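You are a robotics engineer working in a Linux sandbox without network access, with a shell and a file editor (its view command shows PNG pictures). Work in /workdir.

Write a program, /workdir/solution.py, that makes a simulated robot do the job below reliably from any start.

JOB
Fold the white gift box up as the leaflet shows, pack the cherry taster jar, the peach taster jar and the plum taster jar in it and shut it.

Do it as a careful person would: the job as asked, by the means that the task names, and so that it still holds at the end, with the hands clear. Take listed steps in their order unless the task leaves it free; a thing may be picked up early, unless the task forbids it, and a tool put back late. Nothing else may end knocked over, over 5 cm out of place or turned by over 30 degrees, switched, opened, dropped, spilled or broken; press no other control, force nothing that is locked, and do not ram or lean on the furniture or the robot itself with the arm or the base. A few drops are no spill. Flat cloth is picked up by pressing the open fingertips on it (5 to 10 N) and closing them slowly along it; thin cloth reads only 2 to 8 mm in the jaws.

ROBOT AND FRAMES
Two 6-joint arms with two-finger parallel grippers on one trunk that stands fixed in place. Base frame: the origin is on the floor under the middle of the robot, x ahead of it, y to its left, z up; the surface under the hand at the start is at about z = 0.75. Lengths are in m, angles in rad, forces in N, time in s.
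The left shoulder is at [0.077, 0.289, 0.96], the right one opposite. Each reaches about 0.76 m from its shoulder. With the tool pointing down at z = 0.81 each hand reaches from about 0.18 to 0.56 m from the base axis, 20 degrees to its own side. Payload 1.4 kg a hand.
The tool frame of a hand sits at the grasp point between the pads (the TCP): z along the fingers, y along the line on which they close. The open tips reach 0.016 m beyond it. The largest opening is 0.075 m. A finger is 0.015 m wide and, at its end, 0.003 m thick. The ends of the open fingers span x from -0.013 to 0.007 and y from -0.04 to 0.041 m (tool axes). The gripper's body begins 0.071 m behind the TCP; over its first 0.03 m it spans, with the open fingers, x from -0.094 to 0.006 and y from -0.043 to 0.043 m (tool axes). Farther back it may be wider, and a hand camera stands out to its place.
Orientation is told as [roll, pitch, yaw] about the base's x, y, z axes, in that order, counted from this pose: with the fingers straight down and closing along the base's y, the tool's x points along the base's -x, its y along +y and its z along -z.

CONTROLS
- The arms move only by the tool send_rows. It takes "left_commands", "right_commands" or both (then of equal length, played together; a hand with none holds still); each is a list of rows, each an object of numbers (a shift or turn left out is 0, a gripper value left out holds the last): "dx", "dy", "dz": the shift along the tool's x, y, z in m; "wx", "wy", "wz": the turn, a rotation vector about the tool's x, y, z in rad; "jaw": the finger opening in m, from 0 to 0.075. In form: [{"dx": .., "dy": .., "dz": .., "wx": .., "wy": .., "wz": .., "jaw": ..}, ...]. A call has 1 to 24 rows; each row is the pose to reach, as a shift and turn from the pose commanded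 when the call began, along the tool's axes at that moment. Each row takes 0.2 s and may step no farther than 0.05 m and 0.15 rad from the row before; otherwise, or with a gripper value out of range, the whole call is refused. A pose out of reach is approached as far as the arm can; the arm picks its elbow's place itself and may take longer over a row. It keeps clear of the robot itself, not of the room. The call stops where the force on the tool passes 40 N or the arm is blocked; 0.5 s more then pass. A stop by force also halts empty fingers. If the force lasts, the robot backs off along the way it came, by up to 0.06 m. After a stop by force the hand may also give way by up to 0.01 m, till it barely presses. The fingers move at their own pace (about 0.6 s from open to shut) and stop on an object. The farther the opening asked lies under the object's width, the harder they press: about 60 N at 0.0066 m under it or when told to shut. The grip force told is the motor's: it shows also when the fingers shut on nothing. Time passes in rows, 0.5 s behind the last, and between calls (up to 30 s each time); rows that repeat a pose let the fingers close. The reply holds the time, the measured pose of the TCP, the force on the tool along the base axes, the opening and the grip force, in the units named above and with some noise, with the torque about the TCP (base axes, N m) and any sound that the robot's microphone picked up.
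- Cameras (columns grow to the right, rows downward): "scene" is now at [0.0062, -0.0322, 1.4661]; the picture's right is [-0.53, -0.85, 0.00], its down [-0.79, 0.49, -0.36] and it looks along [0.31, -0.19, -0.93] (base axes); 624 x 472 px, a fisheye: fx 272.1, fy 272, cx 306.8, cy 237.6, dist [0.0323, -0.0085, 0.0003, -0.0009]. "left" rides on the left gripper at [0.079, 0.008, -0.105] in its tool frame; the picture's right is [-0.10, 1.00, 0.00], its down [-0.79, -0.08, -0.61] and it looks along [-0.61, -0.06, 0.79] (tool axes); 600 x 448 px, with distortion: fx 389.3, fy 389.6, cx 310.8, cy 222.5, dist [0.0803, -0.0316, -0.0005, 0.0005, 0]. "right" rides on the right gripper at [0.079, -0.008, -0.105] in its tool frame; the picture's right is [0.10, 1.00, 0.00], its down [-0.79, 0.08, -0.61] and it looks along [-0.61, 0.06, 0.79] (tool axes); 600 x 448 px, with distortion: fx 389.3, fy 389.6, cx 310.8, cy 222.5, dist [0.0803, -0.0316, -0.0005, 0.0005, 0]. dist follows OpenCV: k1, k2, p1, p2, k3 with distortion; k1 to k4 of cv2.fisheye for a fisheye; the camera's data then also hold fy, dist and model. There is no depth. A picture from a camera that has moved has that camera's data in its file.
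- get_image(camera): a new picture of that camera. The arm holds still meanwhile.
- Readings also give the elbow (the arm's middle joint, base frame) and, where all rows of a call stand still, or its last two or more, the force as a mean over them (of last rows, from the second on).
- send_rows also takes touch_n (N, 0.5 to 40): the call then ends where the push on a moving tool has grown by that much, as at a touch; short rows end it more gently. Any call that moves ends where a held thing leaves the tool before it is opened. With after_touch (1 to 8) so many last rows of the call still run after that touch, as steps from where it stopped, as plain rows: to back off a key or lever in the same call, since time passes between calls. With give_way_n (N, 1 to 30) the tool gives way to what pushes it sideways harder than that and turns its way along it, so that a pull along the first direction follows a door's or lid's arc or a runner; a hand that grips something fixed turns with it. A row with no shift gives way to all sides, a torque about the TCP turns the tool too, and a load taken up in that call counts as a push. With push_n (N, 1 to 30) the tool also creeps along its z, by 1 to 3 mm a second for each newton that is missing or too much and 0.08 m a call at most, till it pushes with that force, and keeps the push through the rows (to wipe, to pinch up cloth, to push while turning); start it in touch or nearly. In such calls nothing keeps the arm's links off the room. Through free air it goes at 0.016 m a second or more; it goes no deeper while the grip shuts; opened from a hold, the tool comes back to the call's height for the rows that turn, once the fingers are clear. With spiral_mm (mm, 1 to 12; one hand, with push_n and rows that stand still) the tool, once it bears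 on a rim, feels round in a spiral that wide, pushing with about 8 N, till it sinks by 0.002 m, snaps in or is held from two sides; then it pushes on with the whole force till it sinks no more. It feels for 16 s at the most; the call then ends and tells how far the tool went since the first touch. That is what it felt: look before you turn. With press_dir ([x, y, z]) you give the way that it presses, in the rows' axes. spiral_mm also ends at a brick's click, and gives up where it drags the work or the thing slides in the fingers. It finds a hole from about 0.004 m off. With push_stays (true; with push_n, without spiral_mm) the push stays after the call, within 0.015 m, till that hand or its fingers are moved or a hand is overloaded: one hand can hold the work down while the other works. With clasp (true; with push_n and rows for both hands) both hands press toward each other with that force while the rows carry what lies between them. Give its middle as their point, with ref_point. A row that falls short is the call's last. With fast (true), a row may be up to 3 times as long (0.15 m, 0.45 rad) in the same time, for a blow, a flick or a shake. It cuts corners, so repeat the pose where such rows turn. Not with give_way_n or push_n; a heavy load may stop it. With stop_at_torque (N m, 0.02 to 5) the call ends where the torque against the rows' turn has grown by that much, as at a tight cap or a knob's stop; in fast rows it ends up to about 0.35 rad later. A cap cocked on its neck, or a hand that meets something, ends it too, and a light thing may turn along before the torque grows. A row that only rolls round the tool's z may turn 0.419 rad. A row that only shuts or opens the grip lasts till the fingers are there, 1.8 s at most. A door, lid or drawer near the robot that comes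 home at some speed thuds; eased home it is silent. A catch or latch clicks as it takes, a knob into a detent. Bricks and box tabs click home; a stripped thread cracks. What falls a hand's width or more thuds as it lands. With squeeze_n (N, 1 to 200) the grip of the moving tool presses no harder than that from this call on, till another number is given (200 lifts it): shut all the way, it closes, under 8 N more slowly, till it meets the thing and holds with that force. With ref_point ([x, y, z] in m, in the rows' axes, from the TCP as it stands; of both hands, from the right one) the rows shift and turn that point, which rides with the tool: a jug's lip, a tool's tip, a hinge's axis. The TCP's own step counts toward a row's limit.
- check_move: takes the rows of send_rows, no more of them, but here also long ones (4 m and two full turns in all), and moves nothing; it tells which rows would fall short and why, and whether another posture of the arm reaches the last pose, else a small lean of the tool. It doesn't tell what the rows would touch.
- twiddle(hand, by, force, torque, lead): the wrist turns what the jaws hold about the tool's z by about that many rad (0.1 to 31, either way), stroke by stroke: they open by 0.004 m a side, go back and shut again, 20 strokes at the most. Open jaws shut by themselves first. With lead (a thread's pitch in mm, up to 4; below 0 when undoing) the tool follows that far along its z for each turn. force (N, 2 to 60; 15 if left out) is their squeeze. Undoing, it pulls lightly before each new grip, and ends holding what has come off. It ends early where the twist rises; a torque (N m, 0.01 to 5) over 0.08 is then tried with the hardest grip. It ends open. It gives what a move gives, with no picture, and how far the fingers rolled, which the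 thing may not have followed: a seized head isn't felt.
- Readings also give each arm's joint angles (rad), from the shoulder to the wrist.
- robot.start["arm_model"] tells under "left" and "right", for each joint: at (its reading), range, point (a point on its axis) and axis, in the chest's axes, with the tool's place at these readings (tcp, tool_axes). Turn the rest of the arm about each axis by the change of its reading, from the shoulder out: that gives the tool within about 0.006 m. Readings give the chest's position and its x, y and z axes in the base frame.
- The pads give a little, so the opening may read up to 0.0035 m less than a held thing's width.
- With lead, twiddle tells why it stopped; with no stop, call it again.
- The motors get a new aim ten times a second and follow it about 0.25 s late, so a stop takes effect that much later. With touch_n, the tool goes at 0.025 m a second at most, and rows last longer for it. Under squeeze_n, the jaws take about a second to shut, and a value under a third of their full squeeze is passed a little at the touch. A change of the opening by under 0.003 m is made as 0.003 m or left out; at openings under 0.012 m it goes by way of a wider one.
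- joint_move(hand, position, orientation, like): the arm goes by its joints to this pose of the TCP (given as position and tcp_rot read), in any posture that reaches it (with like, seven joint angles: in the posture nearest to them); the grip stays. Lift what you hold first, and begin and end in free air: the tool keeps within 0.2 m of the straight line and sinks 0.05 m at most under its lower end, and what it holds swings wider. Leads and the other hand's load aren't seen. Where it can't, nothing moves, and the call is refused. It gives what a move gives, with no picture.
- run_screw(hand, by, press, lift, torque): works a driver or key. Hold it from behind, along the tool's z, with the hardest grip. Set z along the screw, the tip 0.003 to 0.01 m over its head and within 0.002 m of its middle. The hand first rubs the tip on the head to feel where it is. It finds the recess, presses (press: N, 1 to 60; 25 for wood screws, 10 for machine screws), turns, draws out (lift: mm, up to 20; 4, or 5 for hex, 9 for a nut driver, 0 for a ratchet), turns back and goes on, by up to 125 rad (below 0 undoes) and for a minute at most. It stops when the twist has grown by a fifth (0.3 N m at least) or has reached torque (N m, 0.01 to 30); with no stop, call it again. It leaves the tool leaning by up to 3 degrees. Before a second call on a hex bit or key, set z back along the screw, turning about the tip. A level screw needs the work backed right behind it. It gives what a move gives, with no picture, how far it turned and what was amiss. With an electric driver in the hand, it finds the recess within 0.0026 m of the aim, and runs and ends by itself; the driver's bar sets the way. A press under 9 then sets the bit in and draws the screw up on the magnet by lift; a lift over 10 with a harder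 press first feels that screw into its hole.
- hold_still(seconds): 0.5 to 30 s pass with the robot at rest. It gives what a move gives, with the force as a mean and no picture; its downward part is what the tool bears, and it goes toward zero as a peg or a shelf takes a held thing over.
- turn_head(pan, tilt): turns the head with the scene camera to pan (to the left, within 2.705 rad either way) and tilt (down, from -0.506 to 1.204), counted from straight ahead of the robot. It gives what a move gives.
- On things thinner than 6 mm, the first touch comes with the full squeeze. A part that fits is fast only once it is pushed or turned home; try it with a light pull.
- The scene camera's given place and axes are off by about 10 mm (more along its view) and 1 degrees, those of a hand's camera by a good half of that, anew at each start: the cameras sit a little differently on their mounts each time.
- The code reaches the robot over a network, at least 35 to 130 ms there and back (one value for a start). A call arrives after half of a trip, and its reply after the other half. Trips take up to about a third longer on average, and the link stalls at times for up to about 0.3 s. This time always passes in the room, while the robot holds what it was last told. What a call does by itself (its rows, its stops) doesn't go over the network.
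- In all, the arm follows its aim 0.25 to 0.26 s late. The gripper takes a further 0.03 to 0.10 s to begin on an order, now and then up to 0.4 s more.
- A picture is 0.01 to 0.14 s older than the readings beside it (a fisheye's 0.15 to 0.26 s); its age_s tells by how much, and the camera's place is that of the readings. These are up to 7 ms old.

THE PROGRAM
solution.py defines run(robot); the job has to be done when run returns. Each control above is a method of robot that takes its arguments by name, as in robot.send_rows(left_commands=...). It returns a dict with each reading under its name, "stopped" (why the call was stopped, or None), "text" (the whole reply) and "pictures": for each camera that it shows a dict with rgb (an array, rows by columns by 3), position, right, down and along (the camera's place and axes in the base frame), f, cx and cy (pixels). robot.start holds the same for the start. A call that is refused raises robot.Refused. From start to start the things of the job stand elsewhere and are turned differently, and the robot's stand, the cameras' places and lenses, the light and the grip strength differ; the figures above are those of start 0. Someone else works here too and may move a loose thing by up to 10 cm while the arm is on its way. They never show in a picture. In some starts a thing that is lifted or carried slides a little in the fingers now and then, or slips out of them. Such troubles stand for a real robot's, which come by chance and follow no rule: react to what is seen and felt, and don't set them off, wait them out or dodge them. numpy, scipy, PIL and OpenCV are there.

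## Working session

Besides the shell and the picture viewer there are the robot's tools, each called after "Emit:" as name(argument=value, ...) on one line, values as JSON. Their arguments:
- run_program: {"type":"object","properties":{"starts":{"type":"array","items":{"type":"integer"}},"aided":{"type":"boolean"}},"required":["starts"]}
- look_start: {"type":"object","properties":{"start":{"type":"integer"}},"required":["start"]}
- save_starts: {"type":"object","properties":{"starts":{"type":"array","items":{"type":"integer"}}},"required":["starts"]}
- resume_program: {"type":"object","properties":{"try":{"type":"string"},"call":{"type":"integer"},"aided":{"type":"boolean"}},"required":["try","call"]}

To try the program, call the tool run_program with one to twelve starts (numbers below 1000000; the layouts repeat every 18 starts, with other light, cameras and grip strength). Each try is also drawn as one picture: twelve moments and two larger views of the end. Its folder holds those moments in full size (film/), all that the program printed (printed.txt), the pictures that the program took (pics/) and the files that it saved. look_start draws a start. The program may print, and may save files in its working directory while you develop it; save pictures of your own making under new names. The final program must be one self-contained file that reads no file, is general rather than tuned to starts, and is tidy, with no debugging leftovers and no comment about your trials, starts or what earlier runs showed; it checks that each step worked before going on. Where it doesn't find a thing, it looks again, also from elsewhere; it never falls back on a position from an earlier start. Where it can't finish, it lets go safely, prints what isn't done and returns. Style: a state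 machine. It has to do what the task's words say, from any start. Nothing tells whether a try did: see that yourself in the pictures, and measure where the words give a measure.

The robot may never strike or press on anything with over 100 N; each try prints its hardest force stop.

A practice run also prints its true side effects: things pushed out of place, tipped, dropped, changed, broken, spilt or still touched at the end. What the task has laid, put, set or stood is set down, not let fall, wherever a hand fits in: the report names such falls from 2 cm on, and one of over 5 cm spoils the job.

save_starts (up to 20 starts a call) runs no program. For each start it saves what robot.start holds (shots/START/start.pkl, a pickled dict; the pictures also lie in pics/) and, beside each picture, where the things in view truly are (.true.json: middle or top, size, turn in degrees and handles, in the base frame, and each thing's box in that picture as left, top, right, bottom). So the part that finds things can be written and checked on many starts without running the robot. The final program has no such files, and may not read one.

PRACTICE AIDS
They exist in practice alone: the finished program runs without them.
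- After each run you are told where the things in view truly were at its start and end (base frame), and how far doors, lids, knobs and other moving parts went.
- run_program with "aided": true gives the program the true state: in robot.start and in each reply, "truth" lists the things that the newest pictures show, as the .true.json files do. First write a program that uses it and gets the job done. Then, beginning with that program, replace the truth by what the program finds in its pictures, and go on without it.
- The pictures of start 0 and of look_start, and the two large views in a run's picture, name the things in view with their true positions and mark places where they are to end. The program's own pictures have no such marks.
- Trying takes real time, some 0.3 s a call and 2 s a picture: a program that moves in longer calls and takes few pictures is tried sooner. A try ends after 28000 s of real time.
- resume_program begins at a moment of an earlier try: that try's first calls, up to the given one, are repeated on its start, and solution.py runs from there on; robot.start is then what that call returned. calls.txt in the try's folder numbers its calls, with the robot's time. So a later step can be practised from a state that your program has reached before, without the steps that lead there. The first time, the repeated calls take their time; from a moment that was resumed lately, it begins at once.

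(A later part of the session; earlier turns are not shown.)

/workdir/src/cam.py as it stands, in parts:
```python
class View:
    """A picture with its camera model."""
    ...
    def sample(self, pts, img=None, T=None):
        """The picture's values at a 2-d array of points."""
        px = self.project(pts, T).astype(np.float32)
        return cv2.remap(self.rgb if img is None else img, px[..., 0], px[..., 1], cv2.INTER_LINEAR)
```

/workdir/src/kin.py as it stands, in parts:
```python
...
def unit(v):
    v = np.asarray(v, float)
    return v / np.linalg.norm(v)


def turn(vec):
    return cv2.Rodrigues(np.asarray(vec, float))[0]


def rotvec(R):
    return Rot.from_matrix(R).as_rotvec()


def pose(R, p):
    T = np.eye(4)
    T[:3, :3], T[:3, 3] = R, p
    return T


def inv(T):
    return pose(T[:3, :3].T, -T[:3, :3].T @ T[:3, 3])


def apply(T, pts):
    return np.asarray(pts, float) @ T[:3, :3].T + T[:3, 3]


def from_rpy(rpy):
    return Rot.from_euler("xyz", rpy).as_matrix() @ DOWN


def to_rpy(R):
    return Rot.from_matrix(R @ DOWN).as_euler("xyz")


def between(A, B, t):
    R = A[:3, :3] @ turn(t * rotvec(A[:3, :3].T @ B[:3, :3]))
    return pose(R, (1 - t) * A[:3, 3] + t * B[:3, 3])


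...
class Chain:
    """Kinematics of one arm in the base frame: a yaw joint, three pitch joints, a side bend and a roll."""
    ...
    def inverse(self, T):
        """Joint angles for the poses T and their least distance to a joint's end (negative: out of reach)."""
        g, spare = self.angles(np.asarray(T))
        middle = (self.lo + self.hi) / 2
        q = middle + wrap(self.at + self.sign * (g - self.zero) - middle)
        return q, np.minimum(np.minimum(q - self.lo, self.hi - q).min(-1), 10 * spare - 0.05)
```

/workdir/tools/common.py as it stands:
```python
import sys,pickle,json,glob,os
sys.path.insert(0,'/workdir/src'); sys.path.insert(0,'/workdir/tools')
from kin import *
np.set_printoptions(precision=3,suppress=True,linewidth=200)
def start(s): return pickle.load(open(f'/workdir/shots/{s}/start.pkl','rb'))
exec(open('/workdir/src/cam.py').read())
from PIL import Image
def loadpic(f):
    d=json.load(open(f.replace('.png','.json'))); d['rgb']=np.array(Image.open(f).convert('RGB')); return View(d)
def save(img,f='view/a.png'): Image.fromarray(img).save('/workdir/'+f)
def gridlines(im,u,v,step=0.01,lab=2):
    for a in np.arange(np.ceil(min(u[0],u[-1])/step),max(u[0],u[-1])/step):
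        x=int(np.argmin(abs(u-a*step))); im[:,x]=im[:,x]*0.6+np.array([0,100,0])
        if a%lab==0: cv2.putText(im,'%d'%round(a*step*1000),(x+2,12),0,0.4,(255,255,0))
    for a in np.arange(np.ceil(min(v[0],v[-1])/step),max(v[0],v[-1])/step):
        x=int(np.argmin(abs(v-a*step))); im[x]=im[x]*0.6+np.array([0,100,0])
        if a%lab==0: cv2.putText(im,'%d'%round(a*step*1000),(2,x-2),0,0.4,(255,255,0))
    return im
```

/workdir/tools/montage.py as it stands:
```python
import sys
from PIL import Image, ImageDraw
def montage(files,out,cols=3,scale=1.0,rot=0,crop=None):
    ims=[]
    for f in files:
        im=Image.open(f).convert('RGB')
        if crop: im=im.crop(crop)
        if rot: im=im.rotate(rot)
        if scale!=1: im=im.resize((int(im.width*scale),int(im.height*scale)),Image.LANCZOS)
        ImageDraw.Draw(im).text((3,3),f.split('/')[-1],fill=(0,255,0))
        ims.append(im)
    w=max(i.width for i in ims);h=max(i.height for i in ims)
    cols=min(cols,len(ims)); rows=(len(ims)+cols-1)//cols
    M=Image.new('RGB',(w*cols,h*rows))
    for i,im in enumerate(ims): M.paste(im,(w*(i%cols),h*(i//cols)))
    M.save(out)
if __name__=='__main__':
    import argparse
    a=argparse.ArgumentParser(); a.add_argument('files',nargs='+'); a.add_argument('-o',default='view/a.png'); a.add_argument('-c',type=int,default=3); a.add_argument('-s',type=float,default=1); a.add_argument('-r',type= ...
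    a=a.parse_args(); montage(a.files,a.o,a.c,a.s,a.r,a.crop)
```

View /workdir/view/a.png

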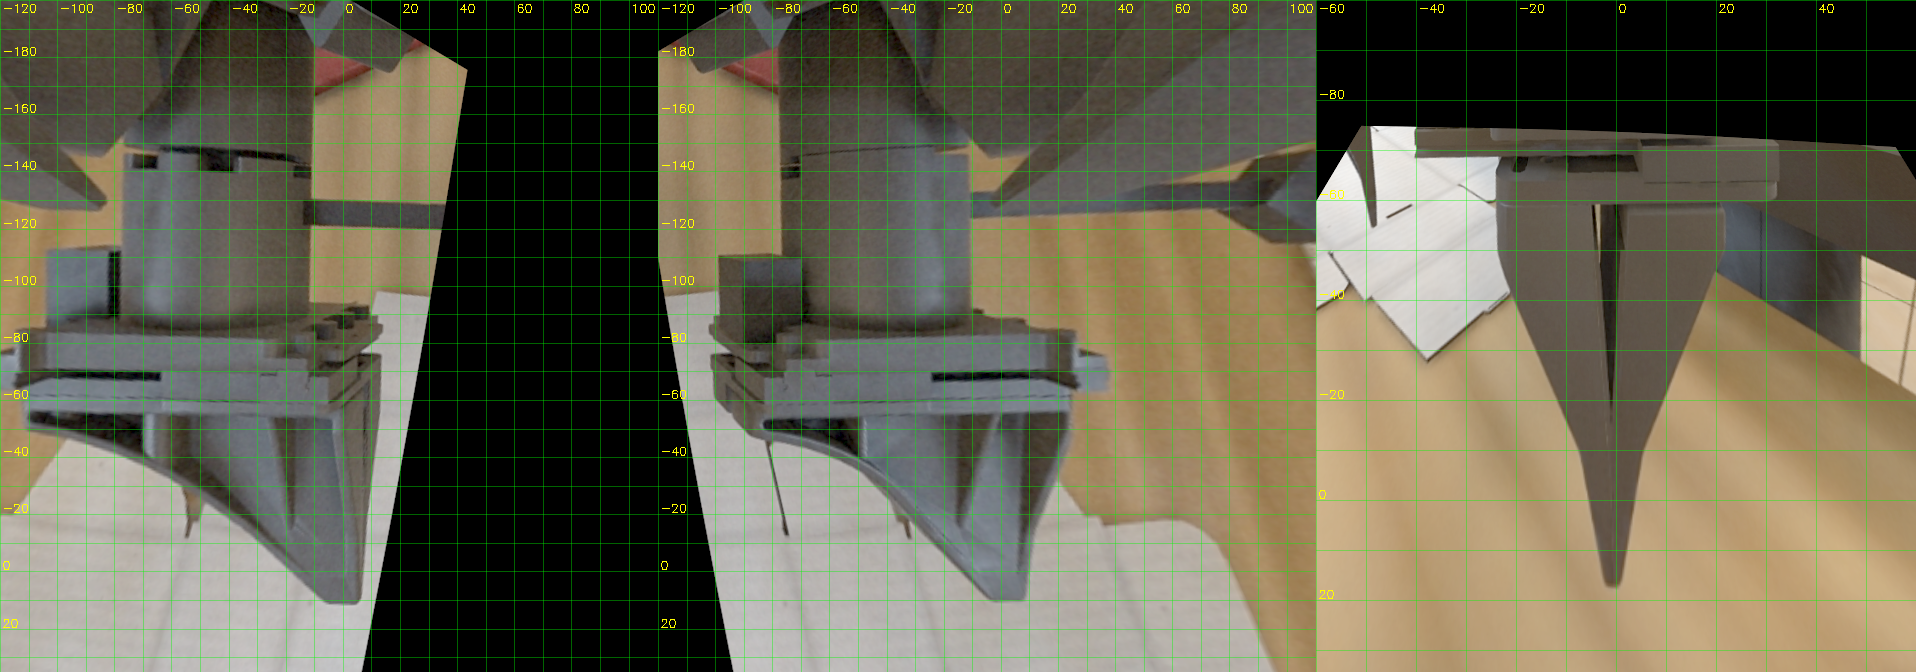

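```bash
cd /workdir; cat > src/rig0.py <<'EOF'


SIDES = ("left", "right")
TIP = 0.016


class Hand:
    def __init__(self, start, side):
        self.side = side
        self.chain = Chain(start, side)
        self.read(start)
        self.aim = self.now.copy()
        self.jaw = self.gap

    def read(self, r):
        s = self.side
        self.now = pose(from_rpy(r[s + "_tcp_rot"]), r[s + "_position"])
        self.force = np.array(r.get(s + "_mean force", r[s + "_ft_force"]))
        self.torque = np.array(r[s + "_ft_torque"])
        self.gap = r[s + "_finger_gap"]
        self.grip = r[s + "_finger_force"]
        self.q = np.array(r[s + "_joint angles"])[Chain.LIVE]


class Rig:
    def __init__(self, robot):
        self.robot = robot
        self.hands = {s: Hand(robot.start, s) for s in SIDES}
        self.left, self.right = self.hands["left"], self.hands["right"]
        self.last = robot.start

    def take(self, r):
        self.last = r
        for h in self.hands.values():
            h.read(r)
        return r

    def jump(self, h, T):
        r = self.robot.joint_move(hand=h.side, position=[float(v) for v in T[:3, 3]],
                                  orientation=[float(v) for v in to_rpy(T[:3, :3])])
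        h.aim = T.copy()
        return self.take(r)

    def rows(self, plan, **opts):
        """plan: hand -> list of (pose, jaw), at most 24."""
        args = {}
        for h, steps in plan.items():
            back = inv(h.aim)
            rows = []
            for T, jaw in steps:
                D = back @ T
                row = dict(zip(("dx", "dy", "dz", "wx", "wy", "wz"), map(float, np.r_[D[:3, 3], rotvec(D[:3, :3])])))
                if jaw is not None:
                    row["jaw"] = h.jaw = float(jaw)
                rows.append(row)
            args[h.side + "_commands"] = rows
        r = self.take(self.robot.send_rows(**args, **opts))
        for h, steps in plan.items():
            h.aim = h.now.copy() if r["stopped"] else steps[-1][0].copy()
        return r

    def go(self, h, way, jaw=None, speed=0.12, spin=0.6, rest=0, **opts):
        way = [way] if isinstance(way, np.ndarray) and way.ndim == 2 else list(way)
        pts = [h.aim] + way
        cost = [max(np.linalg.norm(b[:3, 3] - a[:3, 3]) / (0.2 * speed),
                    np.linalg.norm(rotvec(a[:3, :3].T @ b[:3, :3])) / (0.2 * spin), 1e-6) for a, b in zip(pts, pts[1:])]
        s = np.r_[0, np.cumsum(cost)]
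        n = max(1, int(np.ceil(s[-1])))
        steps = []
        for t in np.linspace(0, s[-1], n + 1)[1:]:
            i = min(np.searchsorted(s, t) - 1, len(cost) - 1)
            steps.append((between(pts[i], pts[i + 1], (t - s[i]) / cost[i]), jaw))
        steps += [steps[-1]] * rest
        for i in range(0, len(steps), 24):
            r = self.rows({h: steps[i:i + 24]}, **opts)
            if r["stopped"]:
                break
        return r

    def look(self, camera):
        r = self.robot.get_image(camera=camera)
        self.lastpic = r
        return View(r["pictures"][camera])


def frame(z, x_hint):
    z = unit(z)
    y = unit(np.cross(z, x_hint))
    return np.array([np.cross(y, z), y, z]).T


def at(R, p, point=(0, 0, TIP)):
    return pose(R, np.asarray(p, float) - R @ np.asarray(point, float))


def shifted(T, d):
    return pose(T[:3, :3], T[:3, 3] + d)
EOF
cat > src/dbg.py <<'EOF'


np.set_printoptions(precision=3, suppress=True, linewidth=220)
SHORT = {'front wall': 'F', 'back wall': 'B', 'lid': 'LID', 'tuck flap': 'TK'}
for _s, _l in (('left', 'l'), ('right', 'r')):
    SHORT.update({_s + ' front ear': _l + 'fe', _s + ' back ear': _l + 'be', _s + ' outer wall': _l + 'O', _s + ' wall top': _l + 'T', _s + ' inner wall': _l + 'I', _s + ' lid wing': _l + 'W'})
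TRUE = {}


def truth(r):
    cur = {}
    tr = r.get('truth') or []
    for t in (tr['things'] if isinstance(tr, dict) else tr):
        n = t['name'].replace('white gift box', '').strip()
        cur[SHORT.get(n, n or 'box')] = t
    TRUE.update(cur)
    return cur


def angles(r):
    cur = truth(r)
    b = cur.get('box')
    s = ' '.join('%s=%d' % (k, cur[k]['now']) for k in SHORT.values() if k in cur and abs(cur[k]['now']) > 0.9)
    return s + (' box(%.3f %.3f %.3f y%d t%d)' % (*b['centre'], b['yaw'], b['tilt']) if b else '')


def true_box():
    b = TRUE['box']
    return pose(turn([0, 0, np.radians(b['yaw'])]), [b['centre'][0], b['centre'][1], 0.75])


def note(rig, tag, h=None, B=None):
    r = rig.last
    s = ''
    if h is not None:
        Bi = np.eye(4) if B is None else inv(B)
        s = 'tip %s aim-now %s F %s' % (np.round(apply(Bi @ h.now, [0, 0, TIP]) * 1000, 1), np.round(Bi[:3, :3] @ (h.aim[:3, 3] - h.now[:3, 3]) * 1000, 1), np.round(Bi[:3, :3] @ h.force, 1))
    extra = [l for l in r['text'].split('\n') if l and not l.startswith(('left_', 'right_', 'clock', 'chest', 'head', 'left joints', 'right joints'))]
    print('%5.1f %s %s | %s %s' % (r['clock'], tag, s, angles(r), ' '.join(extra)[:260]))
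EOF
cat > exp/e2.py <<'EOF'
def run(robot):
    rig=Rig(robot); L,R=rig.left,rig.right
    rig.take(robot.turn_head(pan=0.2,tilt=1.2))
    rig.jump(L,pose(from_rpy([0,0,0]),[0.25,0.42,0.95]))
    rig.look('scene'); print(angles(rig.lastpic))
    B=true_box(); Rb=B[:3,:3]
    P=lambda x,y,z: apply(B,np.array([x,y,z])/1000)
    # holder
    RL=Rb@frame([0.5,0,-1],[-1,0,0])
    T=at(RL,P(-60,20,40)); print('ik',L.chain.inverse(T))
    rig.jump(L,shifted(T,[0,0,0.05])); rig.go(L,T,jaw=0); note(rig,'above',L,B)
    rig.go(L,at(RL,P(-60,20,-15)),speed=0.025,touch_n=4); note(rig,'touch',L,B)
    rig.go(L,shifted(L.aim,[0,0,-0.004]),rest=2); note(rig,'press',L,B)
    rig.go(L,shifted(L.aim,[0,0,-0.004]),rest=2); note(rig,'press',L,B)
    # lifter: closing axis in the plane of motion
    RR=Rb@frame([0,np.cos(1.0),-np.sin(1.0)],[1,0,0])
    sgn=-np.sign(RR[2,1]); jaw=0.02
    pt=[0,sgn*jaw/2,TIP]
    T=at(RR,P(50,-128,30),pt); print('ik',R.chain.inverse(T),sgn)
    rig.jump(R,shifted(T,[0,0,0.05])); rig.go(R,T,jaw=jaw); note(rig,'above',R,B)
    rig.look('right'); rig.look('scene')
    rig.go(R,at(RR,P(50,-128,-15),pt),speed=0.025,touch_n=3); note(rig,'touch',R,B)
    z0=apply(inv(B)@R.now,pt)[2]*1000; print('z0',z0)
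    for y in (-120,-114,-110,-106,-102):
        rig.go(R,at(RR,P(50,y,z0-1),pt),speed=0.02,rest=2); note(rig,'slide',R,B)
    rig.look('right')
    for a in (10,20,40,60,90):
        a=np.radians(a)
        rig.go(R,at(RR,P(50,-52-48*np.cos(a),z0+48*np.sin(a)),pt),speed=0.04,rest=2); note(rig,'arc',R,B)
    rig.look('right');rig.look('scene')
    rig.go(R,at(RR,P(50,-120,z0+50),pt),speed=0.06,rest=2); note(rig,'back',R,B)
    rig.look('scene'); print(angles(rig.lastpic))
    rig.take(robot.hold_still(seconds=5)); note(rig,'later')
EOF
cat > mk.sh <<'EOF'
#!/bin/bash
cd /workdir; cat src/kin.py src/cam.py src/rig0.py src/dbg.py "$@" > solution.py; python3 -m py_compile solution.py
EOF
chmod +x mk.sh; ./mk.sh exp/e2.py; cat > last.sh <<'EOF'
#!/bin/bash
ls -d /workdir/runs/* | tail -${1:-1}
EOF
chmod +x last.sh
```

```text
(no output)
```

Emit:
run_program(starts=[14], aided=true)

```text
start 14: the program crashed; ended at 11 s after 9 calls; force stops 0; side effects: jam box is still touched; picture: runs/007_start14/film.png
truly, at the start (base frame, m): white gift box middle [0.316, 0.113, 0.751], turned -94.0 degrees; cherry taster jar middle [0.324, -0.221, 0.773], turned -106.0 degrees; white gift box inside top [0.32, 0.113, 0.753], turned -94.0 degrees; peach taster jar middle [0.401, -0.243, 0.773], turned -106.0 degrees; plum taster jar middle [0.478, -0.265, 0.773], turned -106.0 degrees; white gift box front wall middle [0.235, 0.119, 0.751], turned to 0.0 degrees (shut 90.0, open 0.0); white gift box right front ear middle [0.227, 0.007, 0.751], turned to -0.0 degrees (shut 90.0, open 0.0); taster jar tray middle [0.401, -0.243, 0.755], turned -106.0 degrees; white gift box right outer wall middle [0.307, -0.011, 0.751], turned to -0.0 degrees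 (shut 90.0, open 0.0); white gift box back wall middle [0.398, 0.107, 0.751], turned to -0.0 degrees (shut 90.0, open 0.0); white gift box right wall top middle [0.304, -0.045, 0.751], turned to -0.0 degrees (shut 90.0, open 0.0); white gift box left front ear middle [0.244, 0.231, 0.751], turned to -0.0 degrees (shut 90.0, open 0.0); white gift box right back ear middle [0.388, -0.005, 0.751], turned to 0.0 degrees (shut 90.0, open 0.0); white gift box left outer wall middle [0.326, 0.237, 0.751], turned to -0.0 degrees (shut 90.0, open 0.0); white gift box right inner wall middle [0.302, -0.077, 0.751], turned to -0.0 degrees (shut 90.0, open 0.0); white gift box left wall top middle [0.328, 0.27, 0.751], turned to -0.0 degrees (shut 90.0, open 0.0)
truly, at the end (base frame, m): white gift box middle [0.316, 0.113, 0.751], turned -94.0 degrees; cherry taster jar middle [0.324, -0.221, 0.773], turned -106.0 degrees; white gift box inside top [0.32, 0.113, 0.753], turned -94.0 degrees; peach taster jar middle [0.401, -0.243, 0.773], turned -106.0 degrees; plum taster jar middle [0.478, -0.265, 0.773], turned -106.0 degrees; white gift box left outer wall middle [0.326, 0.237, 0.751], turned to 0.0 degrees (shut 90.0, open 0.0); white gift box left back ear middle [0.405, 0.219, 0.751], turned to 0.0 degrees (shut 90.0, open 0.0); white gift box left wall top middle [0.328, 0.27, 0.751], turned to -0.0 degrees (shut 90.0, open 0.0); white gift box back wall middle [0.398, 0.107, 0.751], turned to 0.0 degrees (shut 90.0, open 0.0); white gift box left front ear middle [0.244, 0.231, 0.751], turned to 0.0 degrees (shut 90.0, open 0.0); white gift box left inner wall middle [0.331, 0.303, 0.751], turned to -0.0 degrees (shut 90.0, open 0.0); white gift box front wall middle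 [0.235, 0.119, 0.752], turned to 0.0 degrees (shut 90.0, open 0.0); white gift box left lid wing middle [0.486, 0.204, 0.751], turned to 0.0 degrees (shut 90.0, open 0.0); white gift box lid middle [0.478, 0.101, 0.751], turned to -0.0 degrees (shut 90.0, open 0.0); white gift box right back ear middle [0.388, -0.005, 0.751], turned to -0.0 degrees (shut 90.0, open 0.0); white gift box right outer wall middle [0.307, -0.011, 0.752], turned to -0.0 degrees (shut 90.0, open 0.0)
truly, parts that move: white gift box front wall turns from 90 (shut) to 0 (open) degrees: 0 at the start, 0 to 0 on the way, 0 at the end; white gift box right front ear turns from 90 (shut) to 0 (open) degrees: -0 at the start, -0 to -0 on the way, -0 at the end; white gift box right outer wall turns from 90 (shut) to 0 (open) degrees: -0 at the start, -0 to -0 on the way, -0 at the end; white gift box back wall turns from 90 (shut) to 0 (open) degrees: -0 at the start, -0 to -0 on the way, 0 at the end; white gift box right wall top turns from 90 (shut) to 0 (open) degrees: -0 at the start, -0 to -0 on the way, -0 at the end; white gift box left front ear turns from 90 (shut) to 0 (open) degrees: -0 at the start, -0 to -0 on the way, 0 at the end; white gift box right back ear turns from 90 (shut) to 0 (open) degrees: 0 at the start, 0 to 0 on the way, -0 at the end; white gift box left outer wall turns from 90 (shut) to 0 (open) degrees: -0 at the start, -0 to -0 on the way, 0 at the end
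 box(0.316 0.113 0.751 y-94 t0)
ik (array([ 0.295,  0.298,  2.231,  0.501,  1.12 , -1.319]), np.float64(0.7401997426417646))
  5.8 above tip [-59.9  22.1  42.6] aim-now [-0.2 -2.  -2.6] F [ 0.3 -0.1  2.5] |  box(0.316 0.113 0.751 y-94 t0) 
  8.4 touch tip [-59.3  21.5   7.8] aim-now [0. 0. 0.] F [-0.   0.6 -1.1] |  box(0.316 0.113 0.751 y-94 t0) stopped in row 10 (left hand): the force on the tool changed by as much as was asked; the commanded pose now lies on the row's line, as far along as the tool got
  9.6 press tip [-59.5  21.4   7.2] aim-now [ 0.2  0.1 -3.4] F [-0.5  1.2  5.6] |  box(0.316 0.113 0.751 y-94 t0) 
 10.8 press tip [-59.6  21.4   6.8] aim-now [ 0.3  0.1 -7. ] F [-0.9 -1.9  7.7] |  box(0.316 0.113 0.751 y-94 t0) 
ik (array([ 1.481,  0.795,  1.568,  0.766,  2.142, -0.024]), np.float64(0.7695993755102941)) 1.0
Traceback (most recent call last):
  File "solution.py", line 325, in run
    rig.jump(R,shifted(T,[0,0,0.05])); rig.go(R,T,jaw=jaw); note(rig,'above',R,B)
    ~~~~~~~~^^^^^^^^^^^^^^^^^^^^^^^^^
  File "solution.py", line 208, in jump
    r = self.robot.joint_move(hand=h.side, position=[float(v) for v in T[:3, 3]],
Refused: it found no way there; nothing moved
```

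```bash
cd /workdir; python3 - <<'EOF'
import sys; sys.path.insert(0,'tools')
from common import *
g=lambda im:(255*(im/255.)**0.6).astype(np.uint8)
v=loadpic('runs/006_start16/pics/035_scene.png')
u=np.arange(0.5,-0.5,-0.001); w=np.arange(0.3,-0.2,-0.001); U,W=np.meshgrid(u,w)
a=gridlines(g(v.sample(np.stack([W,U,0*U+0.893],-1))),u,w,0.05,2)
# blank, rectified from the hand camera and the scene camera
v=loadpic('runs/003_start1/pics/040_scene.png')
B=pose(turn([0,0,np.radians(-102)]),[0.388,0.21,0.753])
u=np.arange(-0.25,0.25,0.0008); w=np.linspace(0.28,-0.12,a.shape[0]); U,W=np.meshgrid(u,w)
b=v.sample(apply(B,np.stack([U,W,0*U],-1)))
save(np.hstack([a,b]))
EOF
cat > exp/e2.py <<'EOF'
def run(robot):
    rig=Rig(robot); L,R=rig.left,rig.right
    rig.take(robot.turn_head(pan=0.2,tilt=1.2))
    rig.jump(L,pose(from_rpy([0,0,0]),[0.25,0.42,0.95]))
    rig.look('scene'); print(angles(rig.lastpic))
    B=true_box(); Rb=B[:3,:3]
    P=lambda x,y,z: apply(B,np.array([x,y,z])/1000)
    RL=Rb@frame([0.5,0,-1],[-1,0,0])
    T=at(RL,P(-40,0,40))
    rig.jump(L,shifted(T,[0,0,0.05])); rig.go(L,T,jaw=0)
    rig.go(L,at(RL,P(-40,0,-15)),speed=0.025,touch_n=4); note(rig,'touch',L,B)
    rig.go(L,shifted(L.aim,[0,0,-0.010]),rest=2); note(rig,'press',L,B)
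    RR=Rb@frame([-np.cos(1.0),0,-np.sin(1.0)],[0,-1,0])
    sgn=-np.sign(RR[2,1]); jaw=0.02
    pt=[0,sgn*jaw/2,TIP]
    for name,Y,edge,hinge in (('ear',-80,136,90),('side',0,222,93)):
        T=at(RR,P(edge+15,Y,30),pt); print('ik',R.chain.inverse(T),sgn)
        rig.jump(R,shifted(T,[0,0,0.05])); rig.go(R,T,jaw=jaw); note(rig,'above',R,B)
        rig.look('right'); rig.look('scene')
        rig.go(R,at(RR,P(edge+15,Y,-15),pt),speed=0.025,touch_n=3); note(rig,'touch',R,B)
        z0=apply(inv(B)@R.now,pt)[2]*1000; print('z0',z0)
        for x in (8,2,-3,-8,-13):
            rig.go(R,at(RR,P(edge+x,Y,z0-2),pt),speed=0.02,rest=2); note(rig,'slide',R,B)
        rig.look('right')
        rad=edge-13-hinge
        if name=='ear':
            arcs=[(10,20,40,60),(90,),(120,),(150,)]
        else:
            rig.go(R,at(RR,P(edge-20,Y,z0+8),pt),speed=0.04,rest=2); note(rig,'up',R,B)
            rig.go(R,at(RR,P(edge-45,Y,z0+10),pt),speed=0.04,rest=2); note(rig,'up',R,B)
            rig.go(R,at(RR,P(edge-75,Y,z0+10),pt),speed=0.04,rest=2); note(rig,'up',R,B)
            rig.look('right');rig.look('scene')
            rad=48; arcs=[(30,60),(90,)]
        for arc in arcs:
            for a in arc:
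                a=np.radians(a)
                rig.go(R,at(RR,P(hinge+rad*np.cos(a),Y,z0+rad*np.sin(a)),pt),speed=0.04,rest=2); note(rig,'arc',R,B)
            rig.go(R,at(RR,P(hinge+rad+25,Y,z0+max(20,rad*np.sin(a))),pt),speed=0.06,rest=2); note(rig,'back',R,B)
            rig.take(robot.hold_still(seconds=3)); note(rig,'later')
        rig.look('right');rig.look('scene')
        rig.go(R,shifted(R.aim,[0,0,0.07]))
EOF
./mk.sh exp/e2.py
```

```text
(no output)
```

View /workdir/view/a.png

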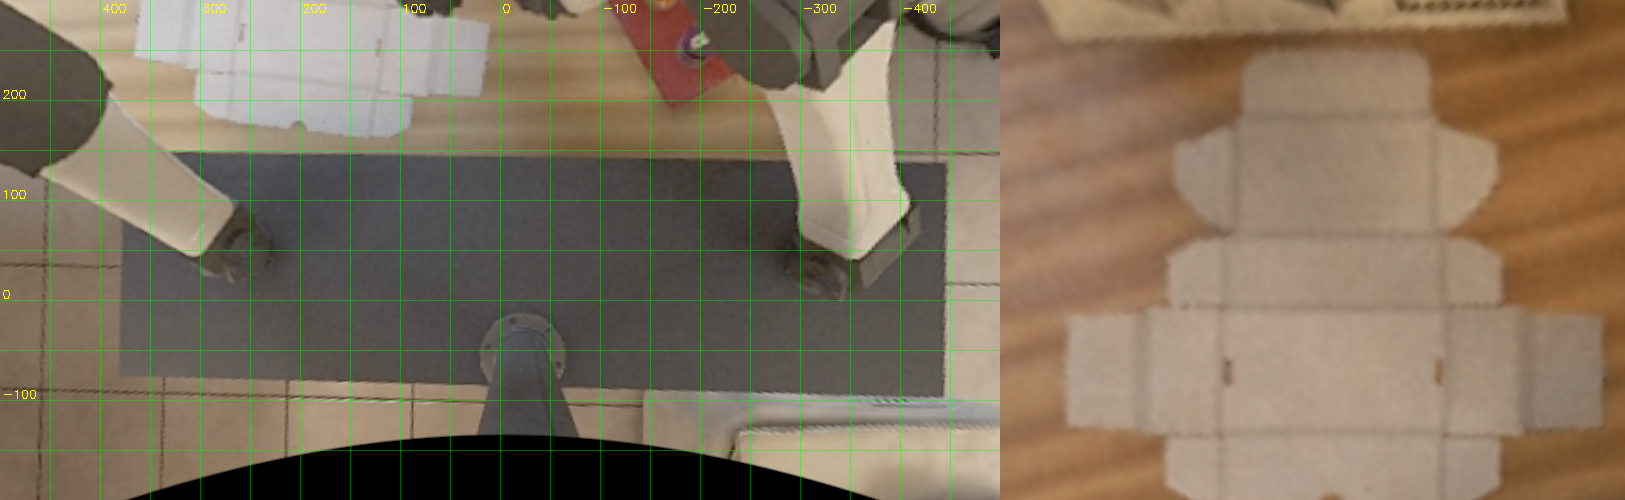

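Emit:
run_program(starts=[10], aided=true)

```text
start 10: the program ran to its end; ended at 96 s after 62 calls; force stops 0; side effects: jam box is still touched; picture: runs/008_start10/film.png
truly, at the start (base frame, m): white gift box middle [0.359, 0.254, 0.751], turned -78.0 degrees; cherry taster jar middle [0.501, -0.021, 0.773], turned -172.0 degrees; white gift box inside top [0.363, 0.255, 0.753], turned -78.0 degrees; peach taster jar middle [0.513, -0.1, 0.773], turned -172.0 degrees; plum taster jar middle [0.525, -0.179, 0.773], turned -172.0 degrees; white gift box front wall middle [0.279, 0.237, 0.751], turned to 0.0 degrees (shut 90.0, open 0.0); white gift box right front ear middle [0.303, 0.128, 0.751], turned to -0.0 degrees (shut 90.0, open 0.0); white gift box right outer wall middle [0.384, 0.133, 0.751], turned to -0.0 degrees (shut 90.0, open 0.0); white gift box right wall top middle [0.391, 0.1, 0.751], turned to -0.0 degrees (shut 90.0, open 0.0); white gift box back wall middle [0.439, 0.271, 0.751], turned to -0.0 degrees (shut 90.0, open 0.0); white gift box right back ear middle [0.461, 0.161, 0.751], turned to 0.0 degrees (shut 90.0, open 0.0); white gift box right inner wall middle [0.398, 0.068, 0.751], turned to -0.0 degrees (shut 90.0, open 0.0); white gift box left front ear middle [0.257, 0.348, 0.751], turned to -0.0 degrees (shut 90.0, open 0.0); white gift box left outer wall middle [0.333, 0.376, 0.751], turned to -0.0 degrees (shut 90.0, open 0.0); white gift box left back ear middle [0.415, 0.381, 0.751], turned to 0.0 degrees (shut 90.0, open 0.0); white gift box lid middle [0.518, 0.288, 0.751], turned to -0.0 degrees (shut 90.0, open 0.0)
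truly, at the end (base frame, m): white gift box middle [0.359, 0.254, 0.751], turned -78.0 degrees; cherry taster jar middle [0.501, -0.021, 0.773], turned -172.0 degrees; white gift box inside top [0.363, 0.255, 0.753], turned -78.0 degrees; peach taster jar middle [0.513, -0.1, 0.773], turned -172.0 degrees; plum taster jar middle [0.525, -0.179, 0.773], turned -172.0 degrees; white gift box left outer wall middle [0.333, 0.376, 0.751], turned to 0.0 degrees (shut 90.0, open 0.0); white gift box front wall middle [0.279, 0.237, 0.751], turned to -0.0 degrees (shut 90.0, open 0.0); white gift box back wall middle [0.439, 0.271, 0.751], turned to -0.0 degrees (shut 90.0, open 0.0); white gift box left front ear middle [0.257, 0.348, 0.751], turned to -0.0 degrees (shut 90.0, open 0.0); white gift box left back ear middle [0.415, 0.381, 0.751], turned to 0.0 degrees (shut 90.0, open 0.0); white gift box left wall top middle [0.326, 0.409, 0.751], turned to 0.0 degrees (shut 90.0, open 0.0); white gift box left inner wall middle [0.32, 0.441, 0.752], turned to 0.0 degrees (shut 90.0, open 0.0); white gift box right wall top middle [0.391, 0.1, 0.751], turned to 0.0 degrees (shut 90.0, open 0.0); white gift box right inner wall middle [0.398, 0.068, 0.751], turned to 0.0 degrees (shut 90.0, open 0.0); white gift box right outer wall middle [0.384, 0.133, 0.751], turned to -0.0 degrees (shut 90.0, open 0.0); white gift box lid middle [0.518, 0.288, 0.751], turned to 0.0 degrees (shut 90.0, open 0.0)
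truly, parts that move: white gift box front wall turns from 90 (shut) to 0 (open) degrees: 0 at the start, 0 to 0 on the way, -0 at the end; white gift box right front ear turns from 90 (shut) to 0 (open) degrees: -0 at the start, -0 to -0 on the way, -0 at the end; white gift box right outer wall turns from 90 (shut) to 0 (open) degrees: -0 at the start, -0 to -0 on the way, -0 at the end; white gift box right wall top turns from 90 (shut) to 0 (open) degrees: -0 at the start, -0 to -0 on the way, 0 at the end; white gift box back wall turns from 90 (shut) to 0 (open) degrees: -0 at the start, -0 to -0 on the way, -0 at the end; white gift box right back ear turns from 90 (shut) to 0 (open) degrees: 0 at the start, 0 to 0 on the way, 0 at the end; white gift box right inner wall turns from 90 (shut) to 0 (open) degrees: -0 at the start, -0 to -0 on the way, 0 at the end; white gift box left front ear turns from 90 (shut) to 0 (open) degrees: -0 at the start, -0 to -0 on the way, -0 at the end
 
 45.2 back tip [140.7 -79.1  62.1] aim-now [-1.  -0.9  0.5] F [-2.8  3.9 -1.2] |  box(0.359 0.254 0.751 y-78 t0) 
 48.8 later  |  box(0.359 0.254 0.751 y-78 t0) 
 52.0 arc tip [ 54.8 -78.4  54.9] aim-now [-1.9 -1.6 -4.3] F [ 3.8 -3.9  0.6] |  box(0.359 0.254 0.751 y-78 t0) 
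 54.6 back tip [139.4 -80.2  53.2] aim-now [0.3 0.1 0.8] F [-3.3  5.  -1.5] |  box(0.359 0.254 0.751 y-78 t0) 
 58.3 later  |  box(0.359 0.254 0.751 y-78 t0) 
ik (array([0.536, 0.936, 1.305, 0.698, 1.033, 0.382]), np.float64(0.6644564749711884)) -1.0
 62.0 above tip [229.5   3.4  37.4] aim-now [-0.8 -3.3 -2.1] F [ 0.6 -1.2  1.2] |  box(0.359 0.254 0.751 y-78 t0) 
 63.6 touch tip [229.5   2.1  31. ] aim-now [0. 0. 0.] F [0.4 1.7 0.1] |  box(0.359 0.254 0.751 y-78 t0) stopped in row 3 (right hand): the force on the tool changed by as much as was asked; the commanded pose now lies on the row's line, as far along as the tool got
z0 25.632312899869774
 65.3 slide tip [223.1  -1.   31.2] aim-now [-1.5  1.  -2.2] F [ 1.5 -2.8  0.5] |  box(0.359 0.254 0.751 y-78 t0) 
 66.7 slide tip [215.9  -2.4  32.8] aim-now [-0.4  2.4 -3.7] F [ 1.7 -3.9  0.4] |  box(0.359 0.254 0.751 y-78 t0) 
 68.2 slide tip [211.4  -1.9  33.2] aim-now [-0.9  1.9 -4.1] F [ 1.7 -3.4  0.8] |  box(0.359 0.254 0.751 y-78 t0) 
 69.6 slide tip [206.   -2.6  33.6] aim-now [-0.5  2.6 -4.5] F [ 0.7 -0.9  0. ] |  box(0.359 0.254 0.751 y-78 t0) 
 71.0 slide tip [200.4  -3.   34.4] aim-now [ 0.1  3.  -5.3] F [ 2.3 -6.   1.2] |  box(0.359 0.254 0.751 y-78 t0) 
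 72.6 up tip [193.9  -3.8  40.4] aim-now [-0.4  3.7 -1.3] F [ 1.  -2.1 -1.3] |  box(0.359 0.254 0.751 y-78 t0) 
 74.5 up tip [168.8  -2.1  45.8] aim-now [-0.3  2.1 -4.7] F [ 2.  -2.3  0.2] |  box(0.359 0.254 0.751 y-78 t0) 
 76.3 up tip [138.6  -1.4  46.4] aim-now [-0.2  1.4 -5.3] F [ 2.9 -5.8  0.6] |  box(0.359 0.254 0.751 y-78 t0) 
 78.3 arc tip [126.4  -1.8  59.7] aim-now [-0.4  1.8 -4.6] F [ 2.  -2.5  0.1] |  box(0.359 0.254 0.751 y-78 t0) 
 80.1 arc tip [108.7  -1.6  78.2] aim-now [-0.2  1.6 -5.5] F [ 2.9 -3.9 -0.6] |  box(0.359 0.254 0.751 y-78 t0) 
 82.1 back tip [156.1  -4.3  70.4] aim-now [1.6 4.1 2.2] F [-3.5  6.4 -0.7] |  box(0.359 0.254 0.751 y-78 t0) 
 85.8 later  |  box(0.359 0.254 0.751 y-78 t0) 
 88.8 arc tip [84.5 -2.6 85.3] aim-now [-0.1  2.6 -6.2] F [ 4.2 -7.  -0.1] |  box(0.359 0.254 0.751 y-78 t0) 
 91.2 back tip [157.8  -3.8  78.3] aim-now [-0.1  3.7  0.7] F [-3.8  7.9 -0.8] |  box(0.359 0.254 0.751 y-78 t0) 
 94.8 later  |  box(0.359 0.254 0.751 y-78 t0)
```

```bash
cd /workdir; python3 - <<'EOF'
s=open('exp/e2.py').read()
s=s.replace("rig.go(R,at(RR,P(edge+15,Y,-15),pt),speed=0.025,touch_n=3)","rig.go(R,at(RR,P(edge+15,Y,-8),pt),speed=0.04,rest=2)")
s=s.replace("z0-2)","z0-7)").replace("rig.go(L,at(RL,P(-40,0,-15)),speed=0.025,touch_n=4); note(rig,'touch',L,B)\n    rig.go(L,shifted(L.aim,[0,0,-0.010]),rest=2)","rig.go(L,at(RL,P(-40,0,-8)),speed=0.04,rest=2)")
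s=s.replace("rig.jump(R,shifted(T,[0,0,0.05])); rig.go(R,T,jaw=jaw); note(rig,'above',R,B)\n        rig.look('right'); rig.look('scene')","rig.jump(R,shifted(T,[0,0,0.05])); rig.go(R,T,jaw=jaw); rig.look('right')")
s=s.replace("rig.look('right');rig.look('scene')","rig.look('scene');rig.look('right')").replace("P(-40,0,","P(-20,0,")
open('exp/e2.py','w').write(s)
EOF
./mk.sh exp/e2.py
```

```text
(no output)
```

Emit:
run_program(starts=[14], aided=true)

```text
start 14: the program ran to its end; ended at 96 s after 59 calls; force stops 0; side effects: jam box is still touched; picture: runs/009_start14/film.png
truly, at the start (base frame, m): white gift box middle [0.316, 0.113, 0.751], turned -94.0 degrees; cherry taster jar middle [0.324, -0.221, 0.773], turned -106.0 degrees; white gift box inside top [0.32, 0.113, 0.753], turned -94.0 degrees; peach taster jar middle [0.401, -0.243, 0.773], turned -106.0 degrees; plum taster jar middle [0.478, -0.265, 0.773], turned -106.0 degrees; white gift box front wall middle [0.235, 0.119, 0.751], turned to 0.0 degrees (shut 90.0, open 0.0); white gift box right front ear middle [0.227, 0.007, 0.751], turned to -0.0 degrees (shut 90.0, open 0.0); taster jar tray middle [0.401, -0.243, 0.755], turned -106.0 degrees; white gift box right outer wall middle [0.307, -0.011, 0.751], turned to -0.0 degrees (shut 90.0, open 0.0); white gift box back wall middle [0.398, 0.107, 0.751], turned to -0.0 degrees (shut 90.0, open 0.0); white gift box right wall top middle [0.304, -0.045, 0.751], turned to -0.0 degrees (shut 90.0, open 0.0); white gift box left front ear middle [0.244, 0.231, 0.751], turned to -0.0 degrees (shut 90.0, open 0.0); white gift box right back ear middle [0.388, -0.005, 0.751], turned to 0.0 degrees (shut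 90.0, open 0.0); white gift box left outer wall middle [0.326, 0.237, 0.751], turned to -0.0 degrees (shut 90.0, open 0.0); white gift box right inner wall middle [0.302, -0.077, 0.751], turned to -0.0 degrees (shut 90.0, open 0.0); white gift box left wall top middle [0.328, 0.27, 0.751], turned to -0.0 degrees (shut 90.0, open 0.0)
truly, at the end (base frame, m): white gift box middle [0.329, 0.161, 0.751], turned -98.0 degrees; cherry taster jar middle [0.324, -0.221, 0.773], turned -106.0 degrees; white gift box inside top [0.333, 0.161, 0.753], turned -98.0 degrees; peach taster jar middle [0.401, -0.243, 0.773], turned -106.0 degrees; plum taster jar middle [0.478, -0.265, 0.773], turned -106.0 degrees; white gift box back wall middle [0.41, 0.15, 0.752], turned to 0.0 degrees (shut 90.0, open 0.0); white gift box front wall middle [0.248, 0.172, 0.752], turned to 0.0 degrees (shut 90.0, open 0.0); white gift box right outer wall middle [0.312, 0.038, 0.752], turned to 0.1 degrees (shut 90.0, open 0.0); white gift box right back ear middle [0.393, 0.039, 0.752], turned to 0.1 degrees (shut 90.0, open 0.0); white gift box right inner wall middle [0.303, -0.028, 0.752], turned to 0.0 degrees (shut 90.0, open 0.0); white gift box right front ear middle [0.234, 0.061, 0.752], turned to 0.0 degrees (shut 90.0, open 0.0); white gift box left outer wall middle [0.346, 0.284, 0.752], turned to 0.0 degrees (shut 90.0, open 0.0); white gift box right wall top middle [0.307, 0.005, 0.752], turned to -0.2 degrees (shut 90.0, open 0.0); white gift box left back ear middle [0.424, 0.262, 0.752], turned to 0.0 degrees (shut 90.0, open 0.0); white gift box left front ear middle [0.264, 0.284, 0.752], turned to 0.0 degrees (shut 90.0, open 0.0); white gift box lid middle [0.49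, 0.139, 0.752], turned to -0.0 degrees (shut 90.0, open 0.0)
truly, parts that move: white gift box front wall turns from 90 (shut) to 0 (open) degrees: 0 at the start, 0 to 0 on the way, 0 at the end; white gift box right front ear turns from 90 (shut) to 0 (open) degrees: -0 at the start, -0 to -0 on the way, 0 at the end; white gift box right outer wall turns from 90 (shut) to 0 (open) degrees: -0 at the start, -0 to 1.3 on the way, 0.1 at the end; white gift box back wall turns from 90 (shut) to 0 (open) degrees: -0 at the start, -0 to -0 on the way, 0 at the end; white gift box right wall top turns from 90 (shut) to 0 (open) degrees: -0 at the start, -0.2 to 5.1 on the way, -0.2 at the end; white gift box left front ear turns from 90 (shut) to 0 (open) degrees: -0 at the start, -0 to -0 on the way, 0 at the end; white gift box right back ear turns from 90 (shut) to 0 (open) degrees: 0 at the start, 0 to 0.1 on the way, 0.1 at the end; white gift box left outer wall turns from 90 (shut) to 0 (open) degrees: -0 at the start, -0 to -0 on the way, 0 at the end
-2.5  1.6 -1. ] |  box(0.316 0.113 0.751 y-94 t0) 
 39.5 later  |  box(0.316 0.113 0.751 y-94 t0) 
 42.5 arc tip [ 65.3 -79.9  70.4] aim-now [ -0.2  -0.1 -22.4] F [ 3.2 -1.5  0.7] |  box(0.316 0.113 0.751 y-94 t0) 
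 44.9 back tip [136.8 -78.9  67.3] aim-now [  2.9  -1.  -19.4] F [-2.9  1.7 -1.8] |  box(0.316 0.113 0.751 y-94 t0) 
 48.5 later  |  box(0.316 0.113 0.751 y-94 t0) 
 51.7 arc tip [ 53.6 -81.   58. ] aim-now [ -0.5   1.  -22.2] F [ 2.5 -1.   1.1] |  box(0.316 0.113 0.751 y-94 t0) 
 54.4 back tip [138.1 -79.8  58.5] aim-now [  1.5  -0.1 -19.2] F [-2.7  2.3 -1.7] |  box(0.316 0.113 0.751 y-94 t0) 
 58.0 later  |  box(0.316 0.113 0.751 y-94 t0) 
ik (array([0.295, 0.364, 2.336, 0.217, 1.042, 0.425]), np.float64(0.7184991817268354)) -1.0
 63.9 touch tip [227.4   0.    9.3] aim-now [  1.   -0.1 -11.7] F [ 4.7 -3.4 11.9] |  box(0.316 0.113 0.751 y-94 t0) 
z0 3.739884162844969
 65.5 slide tip [226.6   0.2   9.4] aim-now [-5.  -0.3 -7.2] F [ 7.  -0.7  7.7] |  box(0.316 0.113 0.751 y-94 t0) 
 67.0 slide tip [225.4   0.1   9.3] aim-now [-9.6 -0.2 -7.3] F [10.5 -0.9 11.1] |  box(0.317 0.113 0.751 y-94 t0) 
 68.4 slide tip [224.7   0.1   8.9] aim-now [-13.8  -0.2  -7. ] F [13.9 -1.3 15.9] |  box(0.317 0.113 0.751 y-94 t0) 
 69.8 slide tip [224.1   0.3   8.8] aim-now [-17.9  -0.4  -7. ] F [14.5 -1.4 16.8] |  box(0.317 0.112 0.751 y-94 t0) 
 71.2 slide tip [223.5   0.1   8.7] aim-now [-22.1  -0.2  -7. ] F [16.4 -0.7 19.1] |  box(0.317 0.112 0.751 y-94 t0) 
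 73.0 up tip [207.4  -4.2  10.2] aim-now [-13.1   4.2   6.5] F [ 4.2 -0.1 -1.5] |  box(0.317 0.113 0.751 y-94 t0) 
 74.8 up tip [204.4  -4.5   8.8] aim-now [-33.9   4.5   9.3] F [13.6 -1.8  7.1] |  box(0.317 0.113 0.751 y-94 t0) 
 76.6 up tip [175.3  -5.8   8.9] aim-now [-34.7   5.7   9.1] F [12.9 -2.7  9.8] |  box(0.324 0.141 0.751 y-96 t0) 
 78.5 arc tip [159.3  -7.8  14.1] aim-now [-31.2   7.7  18. ] F [ 7.4 -0.8 -1. ] | rO=1 box(0.328 0.157 0.751 y-97 t0) 
 80.3 arc tip [152.7  -9.1  23. ] aim-now [-41.6   8.9  26.4] F [ 8.7  0.9 -2. ] | rT=5 rI=5 box(0.329 0.161 0.751 y-98 t0) 
 82.3 back tip [158.   -2.3  46.9] aim-now [-0.1  2.2  3.7] F [-2.   2.7 -1.1] |  box(0.329 0.161 0.751 y-98 t0) 
 85.9 later  |  box(0.329 0.161 0.751 y-98 t0) 
 89.0 arc tip [84.9 -0.  58.4] aim-now [-0.4  0.1 -1.2] F [ 3.5 -2.8  1. ] |  box(0.329 0.161 0.751 y-98 t0) 
 91.4 back tip [156.9   0.5  55.6] aim-now [ 0.8 -0.4  1.5] F [-2.4  2.7 -1.8] |  box(0.329 0.161 0.751 y-98 t0) 
 95.0 later  |  box(0.329 0.161 0.751 y-98 t0)
```

```bash
cd /workdir; d=$(./last.sh); cut -c1-200 $d/printed.txt | sed 's/box(0.316 0.113 0.751 y-94 t0)//'; python3 tools/montage.py $(ls $d/pics/*_right.png | tail -n +2) -c 4 -s 0.75
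```

```text
 
  8.4 press tip [-18.6   2.    6.6] aim-now [ -1.3  -1.9 -14.6] F [-2.7 -3.3 17. ] |   
ik (array([ 0.712,  0.284,  2.491, -0.058,  1.177,  0.868]), np.float64(0.5637726015149713)) -1.0
 12.3 touch tip [141.4 -79.   19.3] aim-now [  1.1  -0.9 -21.9] F [0.5 0.3 2. ] |   right hand out of reach, approached as far as the arm can: row 3 (row 3: the arm would
z0 13.933828042612763
 14.3 slide tip [136.3 -80.4  31.2] aim-now [ -0.6   0.4 -18.9] F [ 1.3 -0.7 -2.4] |   
 15.8 slide tip [130.4 -80.   34. ] aim-now [ -0.9  -0.  -21.6] F [ 1.7 -0.6  0.2] |   
 17.2 slide tip [125.2 -80.4  34.3] aim-now [ -0.6   0.4 -21.9] F [ 1.9 -0.9  0.7] |   
 18.6 slide tip [120.5 -80.   34.2] aim-now [ -1.   -0.  -21.8] F [ 2.6 -1.3  1.8] |   
 20.0 slide tip [115.1 -78.3  34.3] aim-now [ -0.5  -1.6 -21.9] F [ 2.4 -1.3  0.5] |   
 21.6 arc tip [117.7 -80.2  42.9] aim-now [ -3.6   0.1 -17.9] F [-0.4  0.3 -3.1] |   
 22.8 arc tip [114.2 -78.7  50.1] aim-now [ -1.6  -1.4 -19.5] F [ 0.4  1.  -2.1] |   
 24.2 arc tip [109.2 -79.7  58.6] aim-now [ -2.3  -0.4 -18.1] F [ 0.4  0.5 -2.6] |   
 25.6 arc tip [100.2 -80.   66.1] aim-now [ -2.1  -0.1 -18.2] F [ 1.3 -0.1 -2. ] |   
 27.4 back tip [137.4 -78.5  68.2] aim-now [  2.2  -1.4 -20.3] F [-2.9  1.4 -1. ] |   
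 31.1 later  |   
 33.8 arc tip [ 80.8 -80.   74.1] aim-now [  0.7   0.1 -21.7] F [ 2.9 -1.7  0.2] |   
 35.8 back tip [135.9 -78.2  73.7] aim-now [  3.7  -1.7 -21.4] F [-2.5  1.6 -1. ] |   
 39.5 later  |   
 42.5 arc tip [ 65.3 -79.9  70.4] aim-now [ -0.2  -0.1 -22.4] F [ 3.2 -1.5  0.7] |   
 44.9 back tip [136.8 -78.9  67.3] aim-now [  2.9  -1.  -19.4] F [-2.9  1.7 -1.8] |   
 48.5 later  |   
 51.7 arc tip [ 53.6 -81.   58. ] aim-now [ -0.5   1.  -22.2] F [ 2.5 -1.   1.1] |   
 54.4 back tip [138.1 -79.8  58.5] aim-now [  1.5  -0.1 -19.2] F [-2.7  2.3 -1.7] |   
 58.0 later  |   
ik (array([0.295, 0.364, 2.336, 0.217, 1.042, 0.425]), np.float64(0.7184991817268354)) -1.0
 63.9 touch tip [227.4   0.    9.3] aim-now [  1.   -0.1 -11.7] F [ 4.7 -3.4 11.9] |   
z0 3.739884162844969
 65.5 slide tip [226.6   0.2   9.4] aim-now [-5.  -0.3 -7.2] F [ 7.  -0.7  7.7] |   
 67.0 slide tip [225.4   0.1   9.3] aim-now [-9.6 -0.2 -7.3] F [10.5 -0.9 11.1] |  box(0.317 0.113 0.751 y-94 t0) 
 68.4 slide tip [224.7   0.1   8.9] aim-now [-13.8  -0.2  -7. ] F [13.9 -1.3 15.9] |  box(0.317 0.113 0.751 y-94 t0) 
 69.8 slide tip [224.1   0.3   8.8] aim-now [-17.9  -0.4  -7. ] F [14.5 -1.4 16.8] |  box(0.317 0.112 0.751 y-94 t0) 
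 71.2 slide tip [223.5   0.1   8.7] aim-now [-22.1  -0.2  -7. ] F [16.4 -0.7 19.1] |  box(0.317 0.112 0.751 y-94 t0) 
 73.0 up tip [207.4  -4.2  10.2] aim-now [-13.1   4.2   6.5] F [ 4.2 -0.1 -1.5] |  box(0.317 0.113 0.751 y-94 t0) 
 74.8 up tip [204.4  -4.5   8.8] aim-now [-33.9   4.5   9.3] F [13.6 -1.8  7.1] |  box(0.317 0.113 0.751 y-94 t0) 
 76.6 up tip [175.3  -5.8   8.9] aim-now [-34.7   5.7   9.1] F [12.9 -2.7  9.8] |  box(0.324 0.141 0.751 y-96 t0) 
 78.5 arc tip [159.3  -7.8  14.1] aim-now [-31.2   7.7  18. ] F [ 7.4 -0.8 -1. ] | rO=1 box(0.328 0.157 0.751 y-97 t0) 
 80.3 arc tip [152.7  -9.1  23. ] aim-now [-41.6   8.9  26.4] F [ 8.7  0.9 -2. ] | rT=5 rI=5 box(0.329 0.161 0.751 y-98 t0) 
 82.3 back tip [158.   -2.3  46.9] aim-now [-0.1  2.2  3.7] F [-2.   2.7 -1.1] |  box(0.329 0.161 0.751 y-98 t0) 
 85.9 later  |  box(0.329 0.161 0.751 y-98 t0) 
 89.0 arc tip [84.9 -0.  58.4] aim-now [-0.4  0.1 -1.2] F [ 3.5 -2.8  1. ] |  box(0.329 0.161 0.751 y-98 t0) 
 91.4 back tip [156.9   0.5  55.6] aim-now [ 0.8 -0.4  1.5] F [-2.4  2.7 -1.8] |  box(0.329 0.161 0.751 y-98 t0) 
 95.0 later  |  box(0.329 0.161 0.751 y-98 t0) 
```

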